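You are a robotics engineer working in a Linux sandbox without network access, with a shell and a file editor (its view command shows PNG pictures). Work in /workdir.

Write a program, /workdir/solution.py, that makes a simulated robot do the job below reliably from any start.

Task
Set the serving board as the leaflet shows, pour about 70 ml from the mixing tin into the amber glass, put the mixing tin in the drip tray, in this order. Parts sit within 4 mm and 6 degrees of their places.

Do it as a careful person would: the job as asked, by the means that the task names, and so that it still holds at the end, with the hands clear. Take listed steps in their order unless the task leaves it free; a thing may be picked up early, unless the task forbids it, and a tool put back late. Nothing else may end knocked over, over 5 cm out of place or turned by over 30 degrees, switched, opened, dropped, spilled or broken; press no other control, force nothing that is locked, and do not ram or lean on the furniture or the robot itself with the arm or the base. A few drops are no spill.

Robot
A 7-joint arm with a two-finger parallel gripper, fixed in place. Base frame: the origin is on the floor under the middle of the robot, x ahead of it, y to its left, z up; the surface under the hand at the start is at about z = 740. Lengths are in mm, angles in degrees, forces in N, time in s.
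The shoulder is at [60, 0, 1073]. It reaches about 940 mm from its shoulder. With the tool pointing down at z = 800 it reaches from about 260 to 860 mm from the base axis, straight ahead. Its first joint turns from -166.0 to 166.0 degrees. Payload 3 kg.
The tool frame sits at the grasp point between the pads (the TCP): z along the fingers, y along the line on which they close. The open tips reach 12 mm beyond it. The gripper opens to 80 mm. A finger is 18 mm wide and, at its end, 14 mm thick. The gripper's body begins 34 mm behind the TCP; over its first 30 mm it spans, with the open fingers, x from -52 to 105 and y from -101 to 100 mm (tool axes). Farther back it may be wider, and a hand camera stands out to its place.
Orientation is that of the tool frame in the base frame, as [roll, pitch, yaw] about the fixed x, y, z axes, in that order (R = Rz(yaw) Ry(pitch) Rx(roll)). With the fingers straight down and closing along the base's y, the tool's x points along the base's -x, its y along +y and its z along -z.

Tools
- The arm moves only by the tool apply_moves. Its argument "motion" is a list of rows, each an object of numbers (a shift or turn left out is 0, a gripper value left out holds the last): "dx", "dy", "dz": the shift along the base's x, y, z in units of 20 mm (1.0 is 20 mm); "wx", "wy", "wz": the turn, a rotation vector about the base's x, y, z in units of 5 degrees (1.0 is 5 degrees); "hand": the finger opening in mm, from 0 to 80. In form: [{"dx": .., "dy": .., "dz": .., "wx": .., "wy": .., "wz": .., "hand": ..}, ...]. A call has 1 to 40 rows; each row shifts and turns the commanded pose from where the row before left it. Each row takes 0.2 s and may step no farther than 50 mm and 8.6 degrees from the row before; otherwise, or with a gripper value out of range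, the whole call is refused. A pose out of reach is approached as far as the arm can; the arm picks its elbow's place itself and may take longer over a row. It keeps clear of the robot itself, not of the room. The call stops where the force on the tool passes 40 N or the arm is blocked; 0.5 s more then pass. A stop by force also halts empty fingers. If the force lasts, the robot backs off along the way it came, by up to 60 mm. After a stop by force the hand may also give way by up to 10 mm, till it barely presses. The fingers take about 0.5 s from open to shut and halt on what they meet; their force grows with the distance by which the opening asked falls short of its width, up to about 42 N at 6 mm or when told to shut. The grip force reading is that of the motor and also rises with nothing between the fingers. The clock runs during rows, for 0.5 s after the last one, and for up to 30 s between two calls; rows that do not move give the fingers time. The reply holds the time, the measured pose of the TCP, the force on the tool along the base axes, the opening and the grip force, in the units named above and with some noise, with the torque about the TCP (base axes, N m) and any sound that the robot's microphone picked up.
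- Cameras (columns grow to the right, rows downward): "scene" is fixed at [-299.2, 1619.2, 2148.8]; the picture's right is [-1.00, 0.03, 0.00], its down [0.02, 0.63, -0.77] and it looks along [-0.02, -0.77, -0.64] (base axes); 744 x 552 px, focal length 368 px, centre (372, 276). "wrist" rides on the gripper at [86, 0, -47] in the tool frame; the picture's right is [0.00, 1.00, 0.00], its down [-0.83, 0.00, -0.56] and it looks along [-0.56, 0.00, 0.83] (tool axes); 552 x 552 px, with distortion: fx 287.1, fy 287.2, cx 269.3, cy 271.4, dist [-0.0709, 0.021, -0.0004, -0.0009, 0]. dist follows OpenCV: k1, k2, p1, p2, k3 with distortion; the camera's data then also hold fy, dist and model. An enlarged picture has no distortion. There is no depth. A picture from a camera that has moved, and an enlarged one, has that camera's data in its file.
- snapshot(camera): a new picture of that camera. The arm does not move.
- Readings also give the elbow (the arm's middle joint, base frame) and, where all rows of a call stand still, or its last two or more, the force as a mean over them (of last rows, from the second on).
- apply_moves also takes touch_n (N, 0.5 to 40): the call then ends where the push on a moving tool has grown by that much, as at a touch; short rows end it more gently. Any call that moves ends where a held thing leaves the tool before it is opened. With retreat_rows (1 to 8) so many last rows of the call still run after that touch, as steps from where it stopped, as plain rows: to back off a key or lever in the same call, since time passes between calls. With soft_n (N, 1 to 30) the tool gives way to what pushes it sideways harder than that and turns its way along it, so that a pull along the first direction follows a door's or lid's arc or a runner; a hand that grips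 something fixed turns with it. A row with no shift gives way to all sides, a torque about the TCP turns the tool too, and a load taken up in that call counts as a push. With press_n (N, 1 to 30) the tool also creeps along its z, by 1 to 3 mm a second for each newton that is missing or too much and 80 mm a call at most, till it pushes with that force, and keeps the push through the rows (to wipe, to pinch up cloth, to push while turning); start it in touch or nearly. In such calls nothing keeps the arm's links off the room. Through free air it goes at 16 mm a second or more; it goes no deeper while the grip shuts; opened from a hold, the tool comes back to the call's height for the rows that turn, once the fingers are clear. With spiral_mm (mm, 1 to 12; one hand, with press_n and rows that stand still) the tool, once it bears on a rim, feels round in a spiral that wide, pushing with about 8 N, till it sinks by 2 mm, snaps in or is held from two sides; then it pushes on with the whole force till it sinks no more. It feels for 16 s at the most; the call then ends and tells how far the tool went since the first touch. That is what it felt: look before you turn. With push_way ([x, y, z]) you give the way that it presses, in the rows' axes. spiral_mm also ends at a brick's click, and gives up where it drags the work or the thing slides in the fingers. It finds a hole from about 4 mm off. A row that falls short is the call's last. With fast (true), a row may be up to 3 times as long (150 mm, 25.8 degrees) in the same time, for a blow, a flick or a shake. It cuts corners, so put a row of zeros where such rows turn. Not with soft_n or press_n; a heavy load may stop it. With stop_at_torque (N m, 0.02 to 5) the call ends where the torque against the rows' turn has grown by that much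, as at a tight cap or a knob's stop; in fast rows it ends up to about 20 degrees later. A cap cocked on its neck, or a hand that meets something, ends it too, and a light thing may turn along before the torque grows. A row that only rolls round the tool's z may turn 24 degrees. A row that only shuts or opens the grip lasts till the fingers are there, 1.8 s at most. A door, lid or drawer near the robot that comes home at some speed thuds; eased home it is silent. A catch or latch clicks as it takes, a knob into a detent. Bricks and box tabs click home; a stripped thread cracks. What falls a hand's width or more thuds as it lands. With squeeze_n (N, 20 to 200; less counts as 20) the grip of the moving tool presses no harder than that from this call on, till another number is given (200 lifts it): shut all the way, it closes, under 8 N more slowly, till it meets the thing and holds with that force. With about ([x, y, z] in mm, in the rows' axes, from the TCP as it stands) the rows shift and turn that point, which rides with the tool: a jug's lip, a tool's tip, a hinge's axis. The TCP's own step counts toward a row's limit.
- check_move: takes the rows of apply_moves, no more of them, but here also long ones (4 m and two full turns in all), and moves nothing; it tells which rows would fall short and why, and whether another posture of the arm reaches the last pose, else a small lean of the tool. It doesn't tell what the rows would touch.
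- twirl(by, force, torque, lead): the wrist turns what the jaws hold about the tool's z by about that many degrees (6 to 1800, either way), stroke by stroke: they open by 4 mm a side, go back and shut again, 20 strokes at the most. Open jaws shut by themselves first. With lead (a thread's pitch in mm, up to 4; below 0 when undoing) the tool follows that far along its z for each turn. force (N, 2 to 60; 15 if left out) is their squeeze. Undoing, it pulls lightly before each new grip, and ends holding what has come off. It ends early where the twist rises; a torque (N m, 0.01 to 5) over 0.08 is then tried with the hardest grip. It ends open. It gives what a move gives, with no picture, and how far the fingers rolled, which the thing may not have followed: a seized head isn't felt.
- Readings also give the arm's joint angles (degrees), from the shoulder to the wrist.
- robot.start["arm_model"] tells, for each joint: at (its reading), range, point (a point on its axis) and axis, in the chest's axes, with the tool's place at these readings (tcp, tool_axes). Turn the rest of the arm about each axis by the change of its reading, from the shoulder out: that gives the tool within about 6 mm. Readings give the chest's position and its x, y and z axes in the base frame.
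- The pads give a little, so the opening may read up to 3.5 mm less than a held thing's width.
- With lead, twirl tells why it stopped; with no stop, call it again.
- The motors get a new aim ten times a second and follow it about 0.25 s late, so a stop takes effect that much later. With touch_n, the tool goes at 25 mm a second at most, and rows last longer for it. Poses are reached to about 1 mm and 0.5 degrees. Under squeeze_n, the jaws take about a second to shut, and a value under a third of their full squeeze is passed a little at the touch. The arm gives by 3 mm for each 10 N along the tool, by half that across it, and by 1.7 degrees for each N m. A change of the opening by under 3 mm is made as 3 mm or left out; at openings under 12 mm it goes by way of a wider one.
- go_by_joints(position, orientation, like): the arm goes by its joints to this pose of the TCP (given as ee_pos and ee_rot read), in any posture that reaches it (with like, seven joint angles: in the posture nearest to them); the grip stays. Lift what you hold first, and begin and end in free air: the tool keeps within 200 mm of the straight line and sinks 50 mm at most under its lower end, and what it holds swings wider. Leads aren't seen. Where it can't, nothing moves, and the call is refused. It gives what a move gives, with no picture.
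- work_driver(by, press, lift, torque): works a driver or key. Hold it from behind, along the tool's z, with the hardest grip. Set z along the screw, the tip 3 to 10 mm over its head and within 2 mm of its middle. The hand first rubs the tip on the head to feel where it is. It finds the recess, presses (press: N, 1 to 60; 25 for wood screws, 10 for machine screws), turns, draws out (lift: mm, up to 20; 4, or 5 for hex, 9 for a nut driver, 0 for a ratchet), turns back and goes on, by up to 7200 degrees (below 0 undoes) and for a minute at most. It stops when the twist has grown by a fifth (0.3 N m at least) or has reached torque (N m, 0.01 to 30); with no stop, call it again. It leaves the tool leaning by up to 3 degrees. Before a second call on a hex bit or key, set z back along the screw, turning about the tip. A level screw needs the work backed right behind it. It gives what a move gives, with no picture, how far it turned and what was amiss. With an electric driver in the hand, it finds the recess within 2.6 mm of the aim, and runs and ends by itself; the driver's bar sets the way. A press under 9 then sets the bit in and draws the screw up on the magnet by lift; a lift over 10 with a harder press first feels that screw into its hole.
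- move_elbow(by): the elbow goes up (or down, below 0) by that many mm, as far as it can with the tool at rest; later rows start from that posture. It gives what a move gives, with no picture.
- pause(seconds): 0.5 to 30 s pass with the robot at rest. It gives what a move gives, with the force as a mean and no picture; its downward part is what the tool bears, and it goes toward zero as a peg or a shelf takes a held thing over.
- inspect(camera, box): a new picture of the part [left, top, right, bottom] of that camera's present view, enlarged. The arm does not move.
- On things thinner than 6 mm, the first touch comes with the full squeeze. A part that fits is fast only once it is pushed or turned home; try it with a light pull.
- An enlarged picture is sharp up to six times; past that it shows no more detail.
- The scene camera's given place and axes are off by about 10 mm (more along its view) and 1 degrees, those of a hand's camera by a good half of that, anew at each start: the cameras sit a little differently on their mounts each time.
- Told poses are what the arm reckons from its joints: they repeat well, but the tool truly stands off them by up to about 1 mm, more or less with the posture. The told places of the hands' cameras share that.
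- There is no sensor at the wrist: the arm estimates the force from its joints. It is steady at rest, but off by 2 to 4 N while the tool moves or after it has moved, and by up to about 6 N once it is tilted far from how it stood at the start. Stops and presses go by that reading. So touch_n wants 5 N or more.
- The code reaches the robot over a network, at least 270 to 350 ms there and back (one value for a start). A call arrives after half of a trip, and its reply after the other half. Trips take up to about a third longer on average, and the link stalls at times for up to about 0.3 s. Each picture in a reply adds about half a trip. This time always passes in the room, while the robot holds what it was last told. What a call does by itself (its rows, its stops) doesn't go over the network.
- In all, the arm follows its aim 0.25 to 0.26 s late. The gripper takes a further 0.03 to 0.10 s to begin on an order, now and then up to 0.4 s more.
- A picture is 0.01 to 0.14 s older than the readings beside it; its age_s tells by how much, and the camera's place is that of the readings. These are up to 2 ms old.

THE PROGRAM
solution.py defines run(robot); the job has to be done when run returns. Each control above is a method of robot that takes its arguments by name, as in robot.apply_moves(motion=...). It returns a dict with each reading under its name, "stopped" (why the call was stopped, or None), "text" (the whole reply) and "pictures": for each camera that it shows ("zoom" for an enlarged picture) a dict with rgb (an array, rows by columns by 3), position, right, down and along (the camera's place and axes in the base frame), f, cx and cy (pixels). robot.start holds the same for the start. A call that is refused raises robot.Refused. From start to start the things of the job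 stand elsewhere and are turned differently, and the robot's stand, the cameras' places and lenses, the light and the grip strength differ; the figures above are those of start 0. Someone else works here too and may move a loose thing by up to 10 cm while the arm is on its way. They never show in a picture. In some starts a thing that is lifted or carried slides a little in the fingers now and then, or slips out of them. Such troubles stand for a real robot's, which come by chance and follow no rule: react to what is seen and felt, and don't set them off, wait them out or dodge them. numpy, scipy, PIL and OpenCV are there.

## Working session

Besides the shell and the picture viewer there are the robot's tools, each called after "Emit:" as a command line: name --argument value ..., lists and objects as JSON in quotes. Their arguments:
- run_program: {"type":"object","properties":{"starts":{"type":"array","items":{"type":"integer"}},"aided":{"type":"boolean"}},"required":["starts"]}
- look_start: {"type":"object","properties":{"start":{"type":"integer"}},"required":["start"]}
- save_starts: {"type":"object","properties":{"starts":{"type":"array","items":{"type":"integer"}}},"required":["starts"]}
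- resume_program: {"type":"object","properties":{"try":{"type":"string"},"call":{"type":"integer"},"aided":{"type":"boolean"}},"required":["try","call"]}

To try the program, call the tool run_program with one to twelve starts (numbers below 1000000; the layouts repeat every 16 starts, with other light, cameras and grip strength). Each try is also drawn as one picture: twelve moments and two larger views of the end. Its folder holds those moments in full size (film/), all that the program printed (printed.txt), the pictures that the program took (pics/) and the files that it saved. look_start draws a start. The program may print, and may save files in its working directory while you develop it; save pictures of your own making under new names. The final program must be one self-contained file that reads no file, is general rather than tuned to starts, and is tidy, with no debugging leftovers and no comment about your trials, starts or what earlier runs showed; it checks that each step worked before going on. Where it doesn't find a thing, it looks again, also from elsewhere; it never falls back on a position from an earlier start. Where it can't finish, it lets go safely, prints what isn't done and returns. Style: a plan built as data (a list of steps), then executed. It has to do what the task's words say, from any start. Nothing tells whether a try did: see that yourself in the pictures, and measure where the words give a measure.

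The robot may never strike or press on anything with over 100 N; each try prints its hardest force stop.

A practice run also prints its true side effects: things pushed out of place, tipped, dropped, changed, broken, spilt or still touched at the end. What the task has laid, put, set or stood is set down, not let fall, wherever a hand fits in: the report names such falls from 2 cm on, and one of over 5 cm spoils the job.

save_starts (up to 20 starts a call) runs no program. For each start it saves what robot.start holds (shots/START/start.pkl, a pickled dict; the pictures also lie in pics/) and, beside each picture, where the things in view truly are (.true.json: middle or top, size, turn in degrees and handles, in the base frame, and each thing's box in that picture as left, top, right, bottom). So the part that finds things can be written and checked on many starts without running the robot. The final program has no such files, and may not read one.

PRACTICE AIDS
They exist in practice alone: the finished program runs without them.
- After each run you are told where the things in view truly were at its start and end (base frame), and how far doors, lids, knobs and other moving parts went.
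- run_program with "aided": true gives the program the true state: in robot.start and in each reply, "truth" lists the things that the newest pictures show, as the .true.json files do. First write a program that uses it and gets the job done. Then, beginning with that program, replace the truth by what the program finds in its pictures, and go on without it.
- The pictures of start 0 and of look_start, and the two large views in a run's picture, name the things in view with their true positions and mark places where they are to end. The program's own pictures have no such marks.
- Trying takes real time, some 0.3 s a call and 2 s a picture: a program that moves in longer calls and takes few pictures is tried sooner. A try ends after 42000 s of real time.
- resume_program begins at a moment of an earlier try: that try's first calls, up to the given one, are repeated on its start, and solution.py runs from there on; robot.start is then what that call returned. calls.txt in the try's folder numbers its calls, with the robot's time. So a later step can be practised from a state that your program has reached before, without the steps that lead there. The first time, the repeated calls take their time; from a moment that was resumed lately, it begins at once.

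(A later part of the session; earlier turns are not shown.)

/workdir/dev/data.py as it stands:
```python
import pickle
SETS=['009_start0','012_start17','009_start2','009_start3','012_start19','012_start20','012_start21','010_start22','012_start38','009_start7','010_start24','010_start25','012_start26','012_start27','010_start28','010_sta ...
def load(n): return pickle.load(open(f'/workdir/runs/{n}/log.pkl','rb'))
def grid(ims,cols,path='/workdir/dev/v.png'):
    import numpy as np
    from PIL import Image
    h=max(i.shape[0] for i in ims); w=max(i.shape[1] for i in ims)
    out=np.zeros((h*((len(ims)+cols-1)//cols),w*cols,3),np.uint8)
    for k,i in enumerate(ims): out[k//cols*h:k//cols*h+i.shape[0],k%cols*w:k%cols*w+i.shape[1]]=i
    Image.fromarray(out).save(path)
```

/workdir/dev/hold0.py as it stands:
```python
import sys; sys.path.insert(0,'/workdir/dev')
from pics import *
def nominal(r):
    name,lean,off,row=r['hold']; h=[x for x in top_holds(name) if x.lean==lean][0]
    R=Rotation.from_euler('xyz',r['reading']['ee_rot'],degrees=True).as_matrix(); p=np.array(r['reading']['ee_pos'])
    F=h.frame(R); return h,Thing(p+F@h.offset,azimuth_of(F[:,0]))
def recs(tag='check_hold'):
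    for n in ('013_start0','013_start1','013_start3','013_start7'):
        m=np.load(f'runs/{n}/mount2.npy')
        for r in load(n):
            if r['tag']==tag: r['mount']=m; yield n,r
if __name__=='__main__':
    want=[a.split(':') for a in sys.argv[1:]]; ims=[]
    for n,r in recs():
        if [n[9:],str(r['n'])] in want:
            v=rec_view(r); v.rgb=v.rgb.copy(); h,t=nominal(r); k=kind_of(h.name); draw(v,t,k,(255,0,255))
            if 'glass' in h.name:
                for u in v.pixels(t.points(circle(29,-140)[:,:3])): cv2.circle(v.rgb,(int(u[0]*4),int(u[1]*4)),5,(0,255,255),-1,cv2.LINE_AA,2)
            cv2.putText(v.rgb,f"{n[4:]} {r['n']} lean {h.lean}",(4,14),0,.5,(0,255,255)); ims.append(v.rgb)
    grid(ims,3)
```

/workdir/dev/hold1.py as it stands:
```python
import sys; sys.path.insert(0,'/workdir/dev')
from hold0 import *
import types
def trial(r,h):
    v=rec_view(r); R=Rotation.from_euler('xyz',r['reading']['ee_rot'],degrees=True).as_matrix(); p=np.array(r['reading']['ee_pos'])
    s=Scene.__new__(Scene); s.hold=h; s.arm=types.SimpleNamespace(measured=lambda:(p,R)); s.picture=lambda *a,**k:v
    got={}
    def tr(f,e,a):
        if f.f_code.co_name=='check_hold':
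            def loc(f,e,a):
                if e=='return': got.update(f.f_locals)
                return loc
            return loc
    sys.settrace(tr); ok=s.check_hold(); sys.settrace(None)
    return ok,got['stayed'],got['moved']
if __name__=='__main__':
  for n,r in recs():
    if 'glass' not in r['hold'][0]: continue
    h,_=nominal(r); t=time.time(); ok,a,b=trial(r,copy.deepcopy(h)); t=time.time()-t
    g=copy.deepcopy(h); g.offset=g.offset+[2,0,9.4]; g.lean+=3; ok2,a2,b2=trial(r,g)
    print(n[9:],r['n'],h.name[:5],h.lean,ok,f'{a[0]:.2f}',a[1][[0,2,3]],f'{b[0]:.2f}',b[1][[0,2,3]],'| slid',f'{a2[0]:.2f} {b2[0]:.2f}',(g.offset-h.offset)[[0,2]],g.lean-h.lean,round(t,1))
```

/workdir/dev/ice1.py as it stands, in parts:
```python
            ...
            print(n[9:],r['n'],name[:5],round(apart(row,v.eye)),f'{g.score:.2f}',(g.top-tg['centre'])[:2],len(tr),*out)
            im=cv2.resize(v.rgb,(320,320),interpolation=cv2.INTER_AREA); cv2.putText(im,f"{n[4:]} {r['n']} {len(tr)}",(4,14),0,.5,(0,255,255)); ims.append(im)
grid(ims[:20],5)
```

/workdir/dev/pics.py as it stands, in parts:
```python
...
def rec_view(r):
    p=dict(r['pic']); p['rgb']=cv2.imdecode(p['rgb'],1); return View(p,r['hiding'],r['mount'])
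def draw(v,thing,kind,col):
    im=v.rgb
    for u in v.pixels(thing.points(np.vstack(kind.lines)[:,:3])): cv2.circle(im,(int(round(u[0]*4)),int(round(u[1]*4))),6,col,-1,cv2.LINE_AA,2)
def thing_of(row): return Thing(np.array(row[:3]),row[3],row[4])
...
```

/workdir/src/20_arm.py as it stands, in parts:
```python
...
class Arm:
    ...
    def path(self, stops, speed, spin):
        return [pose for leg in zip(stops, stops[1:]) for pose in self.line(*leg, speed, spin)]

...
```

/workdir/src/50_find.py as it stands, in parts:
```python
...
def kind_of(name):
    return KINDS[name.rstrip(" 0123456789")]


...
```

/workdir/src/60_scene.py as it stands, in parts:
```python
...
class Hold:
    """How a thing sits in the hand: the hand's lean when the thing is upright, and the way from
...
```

```bash
cd /workdir; for s in 0 2 3 5; do echo == $s; awk '/did not close/{exit} {print}' runs/014_start$s/printed.txt | grep -v "survey" | sed 's/  */ /g; s/ 0\. 0\. *\]/]/' | cut -c1-130; done
```

```text
== 0
 [46|23] take amber glass [ 0. 0. 12.3] lean 40 turn -59
 [71|27] examine amber glass 1.22 [755.3 391.7 880.] err [ 0.3 -0.3 0. ] yaw -3 tilt 0
 [75|31] confirm amber glass 1.27 [755. 391.7 880.] err [ 0. -0.3 0. ] yaw -3 tilt 0
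 [83|36] hold True [ 0. 0. 12.3] 40.0 op 57.5 41.7 top [755.7 391. 924.5] err [ 0.7 -1. -0.5] yaw -33 tilt 0
 [101|41] hold True [ 0. 0. 12.3] 40.0 op 57.5 41.8 top [ 644.9 158.7 1052.1] err [0.9 0.7 0.1] yaw -32 tilt 1
 [101|42] confirm board 0.67 [633.5 178. 764. -86.1 0. ] err [-0.5 -1. 0. ] yaw -0 tilt 0
 [110|46] stopped: in row 14: the force on the tool changed by as much [-2.9, -0.8, 1.3] [644.6, 159.5, 879.9]
 [110|46] release [644.6 159.5 892.2] err [0.6 0.5 0.2] yaw -32 tilt 0 j [ 23. 23. -11.]
 [117|51] confirm board 1.02 [633.4 178.5 764. -86.2 0. ] err [-0.6 -0.5 0. ] yaw -0 tilt 0
 [117|51] confirm amber glass 1.27 [643.5 158.9 890. 63.7 0. ] err [-0.5 -0.1 -2. ] yaw -32 tilt 0
 [117|51] confirm amber glass 1.28 [643.6 158.9 892. 63.7 0. ] err [-0.4 -0.1 0. ] yaw -32 tilt 0
Done: the amber glass in the middle recess.
 [117|51] take lime [-0. -0. -3.9] lean 10 turn -154
 [130|56] examine lime 1.45 [448.9 138.5 763.] err [-0.1 -0.5 -0.5] yaw 12 tilt 0
 [134|60] confirm lime 1.44 [448.8 138.3 763.] err [-0.2 -0.7 -0.5] yaw 12 tilt 0
 [148|67] hold True [-0. -0. -3.9] 10.0 op 50.8 0.4 top [448.2 138.4 807.4] err [ 0.2 0.4 -0.1] yaw -33 tilt 0
 [159|72] hold True [-0. -0. -3.9] 10.0 op 50.8 0.4 top [649.3 86.1 934.4] err [ 0.3 0.1 -0.1] yaw -32 tilt 0
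 [159|73] confirm board 1.05 [633.1 178.5 764. -86.2 0. ] err [-0.9 -0.5 0. ] yaw -0 tilt 0
 [167|76] release [648.8 86.8 775.3] err [-0.2 -0.2 -0.2] yaw -32 tilt 0 j [ 21. 39. -15.]
 [175|81] confirm board 0.76 [633.6 178.1 764. -86.4 0. ] err [-0.4 -0.9 0. ] yaw -0 tilt 0
 [175|81] confirm lime 1.43 [649. 85.8 776.8 138.5 0. ] err [ 0. -1.2 1.2] yaw -32 tilt 0
 [175|81] confirm lime 1.43 [649. 85.8 775. 138.5 0. ] err [ 0. -1.2 -0.5] yaw -32 tilt 0
Done: the lime in the small recess.
 [175|81] take mixing tin [ 0. 0. 17.6] lean 20 turn 175
 [185|87] examine mixing tin 1.32 [563.5 -85. 865.] err [-0.5 -0. -0.5] yaw -4 tilt 0
 [187|89] confirm mixing tin 1.29 [563.5 -85. 865.] err [-0.5 -0. -0.5] yaw -4 tilt 0
 [195|94] hold True [ 0. 0. 17.6] 20.0 op 54.7 42.0 top [562.9 -84.8 909.7] err [-1.1 0.2 -0.8] yaw -19 tilt 0
 [210|97] stopped: in row 17: the force on the tool changed by as much [-0.4, -1.6, 1.5] [469.7, 182.7, 847.0]
 [210|97] release [469.8 182.7 864.6] err [-0.2 -0.3 -0.9] yaw -18 tilt 0 j [33. 16. -8.]
 [214|99] take strainer [-0. -0. -2.5] lean -11 turn -46
 [225|105] examine strainer 1.31 [491.7 -87.9 772.6 -62.7 53.2] err [ 1.4 -0.9 1.1] yaw 20 tilt 51
 [227|107] confirm strainer 1.35 [490.9 -87.5 771.3 -66.4 54.7] err [1.6 0.3 0.3] yaw 17 tilt 51
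 [236|112] hold True [-0. -0. -2.5] 40.0 op 57.5 42.3 top [491.4 -88. 816.7] err [ 1.1 -0. 0.2] yaw 20 tilt 51
 [244|116] hold True [-0. -0. -2.5] 40.0 op 57.5 41.7 top [ 643.1 158.1 1065.2] err [ 1.1 -0.9 0.7] yaw 34 tilt 4
 [244|117] confirm amber glass 0.99 [643.6 158.5 892. 63.7 0. ] err [-0.4 -0.5 0. ] yaw -32 tilt 0
 [254|121] stopped: in row 14: the force on the tool changed by as much [1.2, -1.1, 2.5] [643.7, 157.8, 912.2]
 [254|122] hold True [-0. -0. -2.5] 40.0 op 57.5 42.1 top [643.7 157.8 909.7] err [ 0.7 -1.2 1.2] yaw 34 tilt 3
 [254|122] release [643.7 157.8 909.7] err [ 0.7 -1.2 1.2] yaw 34 tilt 3 j [ 32. 39. -11.]
 [260|126] confirm strainer 1.36 [ 644.1 158.2 906.6 -116.3 0. ] err [ 0.1 -0.8 0.1] yaw 35 tilt 0
 [260|126] confirm strainer 1.36 [ 644.1 158.2 906.5 -116.3 0. ] err [ 0.1 -0.8 0. ] yaw 35 tilt 0
Done: the strainer on the amber glass.
 [260|126] take mixing tin [ 4. 0. 55.] lean 75 turn -120
 [269|131] examine mixing tin 1.12 [469.5 183. 865.] err [ 0.5 -0. -0.5] yaw 42 tilt 0
 [270|133] confirm mixing tin 1.18 [469.8 183.1 865.] err [ 0.8 0.1 -0.5] yaw 42 tilt 0
== 2
 [55|30] take amber glass [ 0. 0. 20.] lean 0 turn 171
 [87|35] examine amber glass 1.12 [316. 664.4 880.] err [-0. 0.4 0. ] yaw 40 tilt 0
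 [91|39] confirm amber glass 1.11 [316.2 664.7 880.] err [0.2 0.7 0. ] yaw 40 tilt 0
 [100|46] hold False [ 0. 0. 20.] 0.0 op 58.0 42.8 top [317.7 664.1 924.7] err [-0.3 0.1 -1.3] yaw 10 tilt 0
 [107|51] hold False [ 0. 0. 20.] 0.0 op 58.0 42.9 top [ 235.6 560.6 1051.6] err [-0.4 -0.4 -0.4] yaw 10 tilt 0
 [107|52] confirm board 1.24 [213.3 567.3 764. -44.9 0. ] err [-0.7 0.3 0. ] yaw 0 tilt 0
 [116|56] stopped: in row 14: the force on the tool changed by as much [-2.7, -1.7, 0.6] [234.2, 559.9, 871.3]
 [116|56] release [234.2 559.9 891.3] err [ 0.2 -0.1 -0.7] yaw 9 tilt 0 j [-68. -30. 140.]
 [123|61] confirm board 1.10 [213.3 567.4 764. -45. 0. ] err [-0.7 0.4 0. ] yaw 0 tilt 0
 [123|61] confirm amber glass 1.24 [ 234. 560.3 891.8 -104.7 0. ] err [-0. 0.3 -0.2] yaw 10 tilt 0
 [123|61] confirm amber glass 1.24 [ 234. 560.3 892. -104.7 0. ] err [-0. 0.3 0. ] yaw 10 tilt 0
Done: the amber glass in the middle recess.
 [123|61] take lime [-0. -0. -4.9] lean -20 turn 150
 [133|67] examine lime 1.44 [403.7 594.9 763.] err [ 0.7 -0.1 -0.5] yaw -15 tilt 0
 [137|71] confirm lime 1.34 [404.2 595.4 763.] err [ 1.2 0.4 -0.5] yaw -15 tilt 0
 [139|72] stopped: in row 4: the arm was blocked (forearm on something [0.5, -0.6, -1.6] [404.5, 599.8, 788.8]
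Trouble with the lime in the small recess: the hand met something on its way to the lime.
 [142|73] take lime [-0. -0. -4.9] lean -20 turn 150
 [149|79] examine lime 1.44 [403.5 594.9 763.] err [ 0.5 -0.1 -0.5] yaw -15 tilt 0
 [152|82] confirm lime 1.33 [404.2 595.3 763.] err [ 1.2 0.3 -0.5] yaw -15 tilt 0
 [154|83] stopped: in row 4: the arm was blocked (forearm on something [0.7, -0.7, -1.7] [404.5, 599.1, 788.5]
Trouble with the lime in the small recess: the hand met something on its way to the lime.
 [158|84] take lime [-0. -0. -4.9] lean -20 turn -165
 [166|90] examine lime 1.42 [403.5 595.5 763.] err [ 0.5 0.5 -0.5] yaw -15 tilt 0
 [170|94] confirm lime 1.42 [403.5 595.9 763.] err [ 0.5 0.9 -0.5] yaw -15 tilt 0
 [178|101] hold True [-0. -0. -4.9] -20.0 op 49.2 4.7 top [404. 594.8 808.1] err [0. 0.8 0.6] yaw -30 tilt 0
 [190|106] hold True [-0. -0. -4.9] -20.0 op 49.2 5.2 top [286.7 508.4 934.3] err [-0.3 0.4 -0.2] yaw -30 tilt 0
 [190|107] confirm board 1.01 [213. 567.9 764. -45. 0. ] err [-1. 0.9 0. ] yaw -0 tilt 0
 [198|111] release [286.1 509. 775.1] err [-0.9 -0. -0.4] yaw -30 tilt 0 j [-82. -42. 142.]
 [206|116] confirm board 0.72 [213. 567.3 764. -44.8 0. ] err [-1. 0.3 0. ] yaw 0 tilt 0
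 [206|116] confirm lime 1.43 [286.1 508.5 777. -0.1 0. ] err [-0.9 -0.5 1.5] yaw -30 tilt 0
 [206|116] confirm lime 1.42 [286.1 508.6 775. -0.1 0. ] err [-0.9 -0.4 -0.5] yaw -30 tilt 0
Done: the lime in the small recess.
 [206|116] take strainer [-0. -0. -0.9] lean 10 turn -147
 [217|122] examine strainer 1.23 [324.7 411.3 785.] err [-0.3 0.3 0.5] yaw -40 tilt 0
 [221|126] confirm strainer 1.16 [324.7 410.9 785.] err [-0.3 -0.1 0.5] yaw -40 tilt 0
 [228|131] hold True [-0. -0. -0.9] 10.0 op 57.0 43.3 top [325.1 410.3 829.8] err [0.1 0.3 0.3] yaw -40 tilt 0
 [236|136] hold True [-0. -0. -0.9] 10.0 op 57.0 42.9 top [ 234.8 559.7 1065.8] err [ 0.8 -0.3 0.3] yaw -40 tilt 0
 [236|137] confirm amber glass 1.31 [ 234. 560.4 892. -104.7 0. ] err [-0. 0.4 0. ] yaw 10 tilt 0
 [245|141] stopped: in row 14: the force on the tool changed by as much [0.2, -0.3, 0.2] [234.5, 560.3, 908.1]
 [245|141] release [234.5 560.3 907.2] err [ 0.5 0.3 -0.3] yaw -40 tilt 0 j [-70. -30. 139.]
 [251|146] confirm strainer 1.25 [ 234.1 560.2 906.9 -104.8 0. ] err [0.1 0.2 0.4] yaw -40 tilt 0
 [251|146] confirm strainer 1.25 [ 234.1 560.3 906.5 -104.8 0. ] err [0.1 0.3 0. ] yaw -40 tilt 0
Done: the strainer on the amber glass.
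 [251|146] take mixing tin [ 0. 0. 18.6] lean 10 turn 178
 [262|152] examine mixing tin 1.34 [382.8 341.3 865.] err [ 0.8 0.3 -0.5] yaw -42 tilt 0
 [264|154] confirm mixing tin 1.33 [382.8 340.9 865.] err [ 0.8 -0.1 -0.5] yaw -42 tilt 0
 [273|161] hold True [ 0. 0. 18.6] 10.0 op 54.7 42.9 top [382.2 341.2 909.1] err [-0.8 0.2 -0.4] yaw 3 tilt 0
 [292|166] stopped: in row 16: the force on the tool changed by as much [-0.5, -1.2, -2.1] [240.7, 691.2, 846.5]
 [292|166] release [240.7 691.2 865.1] err [ 0.7 -0.8 -0.4] yaw 3 tilt 0 j [-76. -56. 142.]
 [296|168] take mixing tin [ 4. 0. 55.] lean 75 turn -90
 [306|174] examine mixing tin 1.24 [240. 692.2 865.] err [-0. 0.2 -0.5] yaw -42 tilt 0
 [307|176] confirm mixing tin 1.29 [239.6 692.1 865.] err [-0.4 0.1 -0.5] yaw -42 tilt 0
== 3
 [56|29] take amber glass [ 0. 0. 18.6] lean 10 turn -179
 [88|34] examine amber glass 1.25 [334.9 462.7 880.] err [-1.1 0.7 0. ] yaw -18 tilt 0
 [90|37] confirm amber glass 1.23 [334.7 462.9 880.] err [-1.3 0.9 0. ] yaw -18 tilt 0
 [100|43] hold True [ 0. 0. 18.6] 10.0 op 57.0 37.4 top [333.7 462.9 923.9] err [-1.3 -0.1 -0.1] yaw 42 tilt 0
 [107|48] hold True [ 0. 0. 18.6] 10.0 op 57.0 37.1 top [ 370.7 598.7 1050.8] err [-1.3 0.7 -0.2] yaw 42 tilt 0
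 [107|49] confirm board 1.29 [349.7 604.7 764. -43.8 0. ] err [0.7 0.7 0. ] yaw 0 tilt 0
 [116|53] stopped: in row 14: the force on the tool changed by as much [-0.4, 1.0, 0.1] [370.2, 598.8, 873.6]
 [116|53] release [370.2 598.8 892.2] err [-0.8 0.8 0.2] yaw 42 tilt 0 j [50. 42. 16.]
 [123|57] confirm board 1.25 [349.6 604.6 764. -43.9 0. ] err [0.6 0.6 0. ] yaw 0 tilt 0
 [123|57] confirm amber glass 1.30 [ 371.2 598.4 892.4 -118.5 0. ] err [0.2 0.4 0.4] yaw 42 tilt 0
 [123|57] confirm amber glass 1.30 [ 371.2 598.4 892. -118.5 0. ] err [0.2 0.4 0. ] yaw 42 tilt 0
Done: the amber glass in the middle recess.
 [123|57] take lime [-0. -0. -4.9] lean -20 turn 1
 [139|64] examine lime 1.47 [541. 471.3 763.] err [-1. 0.3 -0.5] yaw -26 tilt 0
 [142|66] confirm lime 1.41 [540.4 470.7 763.] err [-1.6 -0.3 -0.5] yaw -26 tilt 0
 [150|73] hold True [-0. -0. -4.9] -20.0 op 49.7 4.1 top [542.2 471. 808.2] err [-1.8 0. 0.7] yaw 19 tilt 0
 [162|78] hold True [-0. -0. -4.9] -20.0 op 49.7 4.3 top [424.2 546.7 935. ] err [-2.8 1.7 -0.5] yaw 19 tilt 1
 [162|79] confirm board 0.98 [348.5 604.6 764. -43.9 0. ] err [-0.5 0.6 0. ] yaw 0 tilt 0
 [171|83] release [421.9 548.1 776.2] err [-2.1 2.1 -0.3] yaw 18 tilt 2 j [34. 45. 21.]
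 [179|88] confirm board 0.84 [349.7 605.4 764. -43.5 0. ] err [0.7 1.4 0. ] yaw 0 tilt 0
 [179|88] confirm lime 1.41 [425. 547.4 778.9 -43.7 0. ] err [1. 1.4 3.4] yaw 18 tilt 3
 [179|88] confirm lime 1.39 [425. 547.2 775. -43.7 0. ] err [ 1. 1.2 -0.5] yaw 18 tilt 3
Done: the lime in the small recess.
 [179|88] take strainer [-0. -0. -0.9] lean 10 turn 135
 [190|93] examine strainer 1.29 [210. 588.1 785.] err [-1. 0.1 0.5] yaw 18 tilt 0
 [194|97] confirm strainer 1.28 [210.4 588.2 785.] err [-0.6 0.2 0.5] yaw 18 tilt 0
 [203|103] hold True [-0. -0. -0.9] 10.0 op 58.1 36.7 top [210.6 588. 830.8] err [-1.4 -0. -0.7] yaw -42 tilt 0
 [210|107] hold True [-0. -0. -0.9] 10.0 op 58.1 37.2 top [ 372.3 597.3 1066.5] err [-0.7 0.3 -1. ] yaw -42 tilt 0
 [210|108] confirm amber glass 1.26 [ 371.2 598.4 892. -118.5 0. ] err [0.2 0.4 0. ] yaw 42 tilt 0
 [220|112] stopped: in row 14: the force on the tool changed by as much [-0.2, 1.3, -0.7] [370.9, 598.6, 907.4]
 [220|112] release [370.9 598.6 906.5] err [-1.1 0.6 -1. ] yaw -42 tilt 0 j [54. 38. 10.]
 [226|116] confirm strainer 1.31 [ 370.6 598.5 908.1 -118.8 0. ] err [-0.4 0.5 1.6] yaw -42 tilt 0
 [226|116] confirm strainer 1.29 [ 370.8 598.6 906.5 -118.8 0. ] err [-0.2 0.6 0. ] yaw -42 tilt 0
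Done: the strainer on the amber glass.
 [226|116] take mixing tin [ 0. 0. 16.2] lean 30 turn -18
 [247|123] examine mixing tin 1.20 [458.9 785.8 865.] err [-2.1 0.8 -0.5] yaw 14 tilt 0
 [251|127] confirm mixing tin 1.23 [458.6 785.8 865.] err [-2.4 0.8 -0.5] yaw 14 tilt 0
 [260|132] hold True [ 0. 0. 16.2] 30.0 op 54.2 37.5 top [459.7 785.4 909. ] err [-1.3 1.4 -0.5] yaw -31 tilt 0
 [275|135] stopped: in row 17: the force on the tool changed by as much [-1.7, 1.3, -0.9] [258.7, 536.4, 847.7]
 [275|135] release [258.8 536.4 863.9] err [-1.2 1.4 -1.6] yaw -32 tilt 0 j [71. 26. 5.]
 [279|137] take mixing tin [ 4. 0. 55.] lean 75 turn -120
 [287|142] examine mixing tin 1.19 [259.4 536.3 865.] err [-0.6 1.3 -0.5] yaw -17 tilt 0
 [289|144] confirm mixing tin 1.25 [259.3 536.2 865.] err [-0.7 1.2 -0.5] yaw -17 tilt 0
== 5
 [56|30] take amber glass [ 0. 0. 17.6] lean 20 turn -23
 [82|35] examine amber glass 1.20 [361.2 738. 880.] err [0.2 1. 0. ] yaw -19 tilt 0
 [85|38] confirm amber glass 1.20 [361.3 738.1 880.] err [0.3 1.1 0. ] yaw -19 tilt 0
 [94|44] hold True [ 0. 0. 17.6] 20.0 op 56.5 26.1 top [361.9 738.2 924.4] err [-0.1 1.2 0.4] yaw 26 tilt 0
 [111|49] hold True [ 0. 0. 17.6] 20.0 op 56.5 25.6 top [ 284.7 636. 1051.4] err [-1.3 -0. 0.4] yaw 26 tilt 0
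 [111|50] confirm board 1.06 [261.9 640.7 764. -42.1 0. ] err [-1.1 -0.3 0. ] yaw -0 tilt 0
 [120|54] stopped: in row 14: the force on the tool changed by as much [1.5, -1.0, -0.9] [283.5, 634.3, 874.8]
 [120|54] release [283.5 634.3 892.4] err [-1.5 -0.7 0.4] yaw 26 tilt 0 j [68. 40. -2.]
 [126|58] confirm board 0.93 [262. 641. 764. -42.1 0. ] err [-1. -0. 0.] yaw -0 tilt 0
 [126|58] confirm amber glass 1.24 [ 284.4 635.3 890.2 -177.1 0. ] err [-0.6 0.3 -1.8] yaw 26 tilt 0
 [126|58] confirm amber glass 1.22 [ 284.4 635.3 892. -177.1 0. ] err [-0.6 0.3 0. ] yaw 26 tilt 0
Done: the amber glass in the middle recess.
 [126|58] take lime [-0. -0. -3.9] lean 10 turn 112
 [134|63] examine lime 1.30 [255.9 479.6 763.] err [-1.1 0.6 -0.5] yaw -38 tilt 0
 [137|66] confirm lime 1.34 [255.3 479.5 763.] err [-1.7 0.5 -0.5] yaw -38 tilt 0
 [145|73] hold True [-0. -0. -3.9] 10.0 op 50.0 4.2 top [255.4 479.6 807.9] err [-1.6 -0.4 0.4] yaw -38 tilt 0
 [153|77] hold True [-0. -0. -3.9] 10.0 op 50.0 3.8 top [337.7 586.6 935.3] err [-1.3 0.6 0.8] yaw -38 tilt 0
 [153|78] confirm board 0.92 [261.5 641.1 764. -42.2 0. ] err [-1.5 0.1 0. ] yaw -0 tilt 0
 [160|81] release [337.2 585. 775.1] err [-1.8 -0. -0.4] yaw -37 tilt 0 j [66. 44. -3.]
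 [167|85] confirm board 0.63 [262.2 640.7 764. -41.9 0. ] err [-0.8 -0.3 0. ] yaw 0 tilt 0
 [167|85] confirm lime 1.37 [ 337.8 585. 777.4 -177.2 0. ] err [-0.2 -0. 1.9] yaw -38 tilt 0
 [167|85] confirm lime 1.37 [ 337.8 585. 775. -177.2 0. ] err [-0.2 -0. -0.5] yaw -38 tilt 0
Done: the lime in the small recess.
 [167|85] take strainer [-0. -0. -1.9] lean 20 turn 102
 [175|90] examine strainer 1.29 [447.9 425.6 785.] err [-1.1 0.6 0.5] yaw -12 tilt 0
 [179|94] confirm strainer 1.28 [447.8 425.5 785.] err [-1.2 0.5 0.5] yaw -12 tilt 0
 [186|99] hold True [-0. -0. -1.9] 20.0 op 57.2 25.7 top [447.4 426.1 830.7] err [-1.6 0.1 1.2] yaw -41 tilt 0
 [193|103] hold True [-0. -0. -1.9] 20.0 op 57.2 25.7 top [ 284.1 634.7 1066.6] err [-1.9 -0.3 1.1] yaw -41 tilt 0
 [193|104] confirm amber glass 1.21 [ 284.3 635.4 892. -177.1 0. ] err [-0.7 0.4 0. ] yaw 26 tilt 0
 [200|106] stopped: in row 14: the force on the tool changed by as much [2.6, -0.8, 0.5] [284.0, 635.9, 909.9]
 [200|106] release [284. 635.9 908. ] err [-2. -0.1 0.5] yaw -41 tilt 0 j [67. 37. -1.]
 [206|110] confirm strainer 1.22 [ 285. 635.4 908. -177.1 0. ] err [-1. 0.4 1.5] yaw -41 tilt 0
 [206|110] confirm strainer 1.23 [ 285. 635.5 906.5 -177.1 0. ] err [-1. 0.5 0. ] yaw -41 tilt 0
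Done: the strainer on the amber glass.
 [206|110] take mixing tin [ 0. 0. 18.6] lean 10 turn 155
 [214|115] examine mixing tin 1.19 [438.5 550.2 865.] err [-1.5 0.2 -0.5] yaw 17 tilt 0
 [218|119] confirm mixing tin 1.27 [438.4 550.2 865.] err [-1.6 0.2 -0.5] yaw 17 tilt 0
 [227|126] hold True [ 0. 0. 18.6] 10.0 op 55.0 26.0 top [438.2 549. 908.8] err [-0.8 -1. -0.7] yaw -43 tilt 0
 [241|129] stopped: in row 17: the force on the tool changed by as much [2.0, -0.1, -2.1] [529.9, 500.8, 847.1]
 [241|129] release [529.9 500.9 865.7] err [-1.1 -0.1 0.2] yaw -43 tilt 0 j [52. 44. -8.]
 [245|131] take mixing tin [ 4. 0. 55.] lean 75 turn -45
 [260|137] examine mixing tin 1.26 [530.2 501.6 865.] err [-0.8 0.6 -0.5] yaw -43 tilt 0
 [263|141] confirm mixing tin 1.28 [530.1 501.5 865.] err [-0.9 0.5 -0.5] yaw -43 tilt 0
```

```bash
cd /workdir; cat > dev/hold2.py <<'E'
import sys; sys.path.insert(0,'/workdir/dev')
from hold1 import *
ims=[]
for n in sys.argv[1:]:
  for r in load(n):
    if r['tag']!='check_hold' or 'glass' in r['hold'][0]: continue
    h=Hold(r['hold'][0],r['hold'][1],r['hold'][2].copy()); ok,a,b=trial(r,copy.deepcopy(h))
    print(n[9:],r['n'],h.name[:5],h.lean,ok,f'{a[0]:.2f}',a[1][[0,2,3]],f'{b[0]:.2f}',b[1][[0,2,3]])
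    v=rec_view(r); v.rgb=v.rgb.copy(); draw(v,thing_of(r['hold'][3]),kind_of(h.name),(255,0,255)); im=cv2.resize(v.rgb,(320,320),interpolation=cv2.INTER_AREA); cv2.putText(im,f"{n[4:]} {r['n']}",(4,14),0,.5,(0,255,255)); ims.append(im)
grid(ims[:20],5)
E
python dev/hold2.py 014_start0 014_start2 014_start3 014_start5; python - <<'E'
import sys; sys.path.insert(0,'/workdir/dev')
from data import *
print(' '.join(f"{r['n']}{r['tag'][:1]}:{r['reading']['joint angles'][0]:.0f}/{r['reading']['joint angles'][1]:.0f}/{r['reading']['joint angles'][2]:.0f}" for r in load('014_start2')[:16]))
E
head -32 runs/014_start2/calls.txt | tr '\n' ';'
```

```text
0 67 lime 10.0 True 1.00 [-0.2 -1.   0.5] 0.97 [-0.8 -1.5  1. ]
0 72 lime 10.0 True 1.00 [-0.2 -1.   0.5] 0.98 [-0.8 -1.5  1. ]
0 94 mixin 20.0 True 0.73 [-0.2  0.   0. ] 0.73 [-0.2  0.   0. ]
0 112 strai 40.0 True 0.78 [ 0.2 -1.  -1. ] 0.81 [ 0.  -3.5  3. ]
0 116 strai 40.0 True 0.79 [-0.2 -1.  -1. ] 0.87 [-0.8 -2.5 -0.5]
0 122 strai 40.0 True 0.86 [ 0. -1. -1.] 0.90 [-0.5 -3.   1. ]
2 101 lime -20.0 True 0.87 [-1.  -0.5  0. ] 0.91 [ -1.   -4.5 -10.2]
2 106 lime -20.0 True 0.84 [-1.   0.  -0.2] 0.89 [ -1.   -3.8 -10.2]
2 131 strai 10.0 True 0.79 [0.5 0.  0. ] 0.79 [0.5 0.  0. ]
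2 136 strai 10.0 True 0.71 [-0.5 -0.8  1. ] 0.71 [ 0.  -0.5  1. ]
2 161 mixin 10.0 True 0.72 [-1.   0.   0.5] 0.72 [-1.   0.   0.5]
3 73 lime -20.0 True 0.90 [ 0.8  0.2 -0.5] 0.91 [-4.2 -1.   1. ]
3 78 lime -20.0 True 0.91 [0.2 0.5 0. ] 0.91 [0.  0.5 0. ]
3 103 strai 10.0 True 0.87 [0.5 1.  0.8] 0.87 [0.2 0.8 1.2]
3 107 strai 10.0 True 0.74 [-0.5  1.   1. ] 0.77 [0.8 2.5 0. ]
3 132 mixin 30.0 True 0.70 [-0.5  1.   0. ] 0.76 [ 1.5  3.  -3. ]
5 73 lime 10.0 True 0.87 [-1.  -0.8  0.2] 0.89 [-2.2 -2.2  1. ]
5 77 lime 10.0 True 0.91 [ 0.2 -1.  -0.2] 0.91 [-1.5 -3.   1.5]
5 99 strai 20.0 True 0.80 [ 0. -1. -1.] 0.81 [ 0.2 -0.8 -1. ]
5 103 strai 20.0 True 0.84 [-0.5 -0.8 -0.8] 0.83 [-0.5 -0.5 -1. ]
5 126 mixin 10.0 True 0.68 [-1.  -0.2  0.2] 0.69 [-3.  -1.2  1.2]
4s:51/-22/15 6s:32/-22/-6 9s:-5/-22/-12 12s:-52/-22/129 15s:-38/8/132 18s:-62/12/140 21s:-85/-35/148 24s:-69/7/131 27s:-92/-17/152 30s:-67/-5/143 35e:-81/-44/139 39t:-81/-47/140 46c:-81/-47/140 49c:-60/-12/129 51c:-60/-14/130 52:-60/-14/130
1 1.1 s apply_moves;2 5.1 s apply_moves;3 6.2 s move_elbow;4 6.5 s snapshot;5 10.4 s apply_moves;6 10.7 s snapshot;7 14.5 s apply_moves;8 16.0 s move_elbow;9 16.3 s snapshot;10 24.2 s apply_moves;11 25.6 s move_elbow;12 25.9 s snapshot;13 28.7 s apply_moves;14 29.8 s move_elbow;15 30.1 s snapshot;16 33.7 s apply_moves;17 35.1 s move_elbow;18 35.4 s snapshot;19 37.8 s apply_moves;20 39.2 s move_elbow;21 39.5 s snapshot;22 43.1 s apply_moves;23 44.1 s move_elbow;24 44.5 s snapshot;25 47.2 s apply_moves;26 48.7 s move_elbow;27 49.0 s snapshot;28 53.8 s apply_moves;29 54.9 s move_elbow;30 55.2 s snapshot;31 75.1 s apply_moves;32 83.7 s apply_moves;
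```

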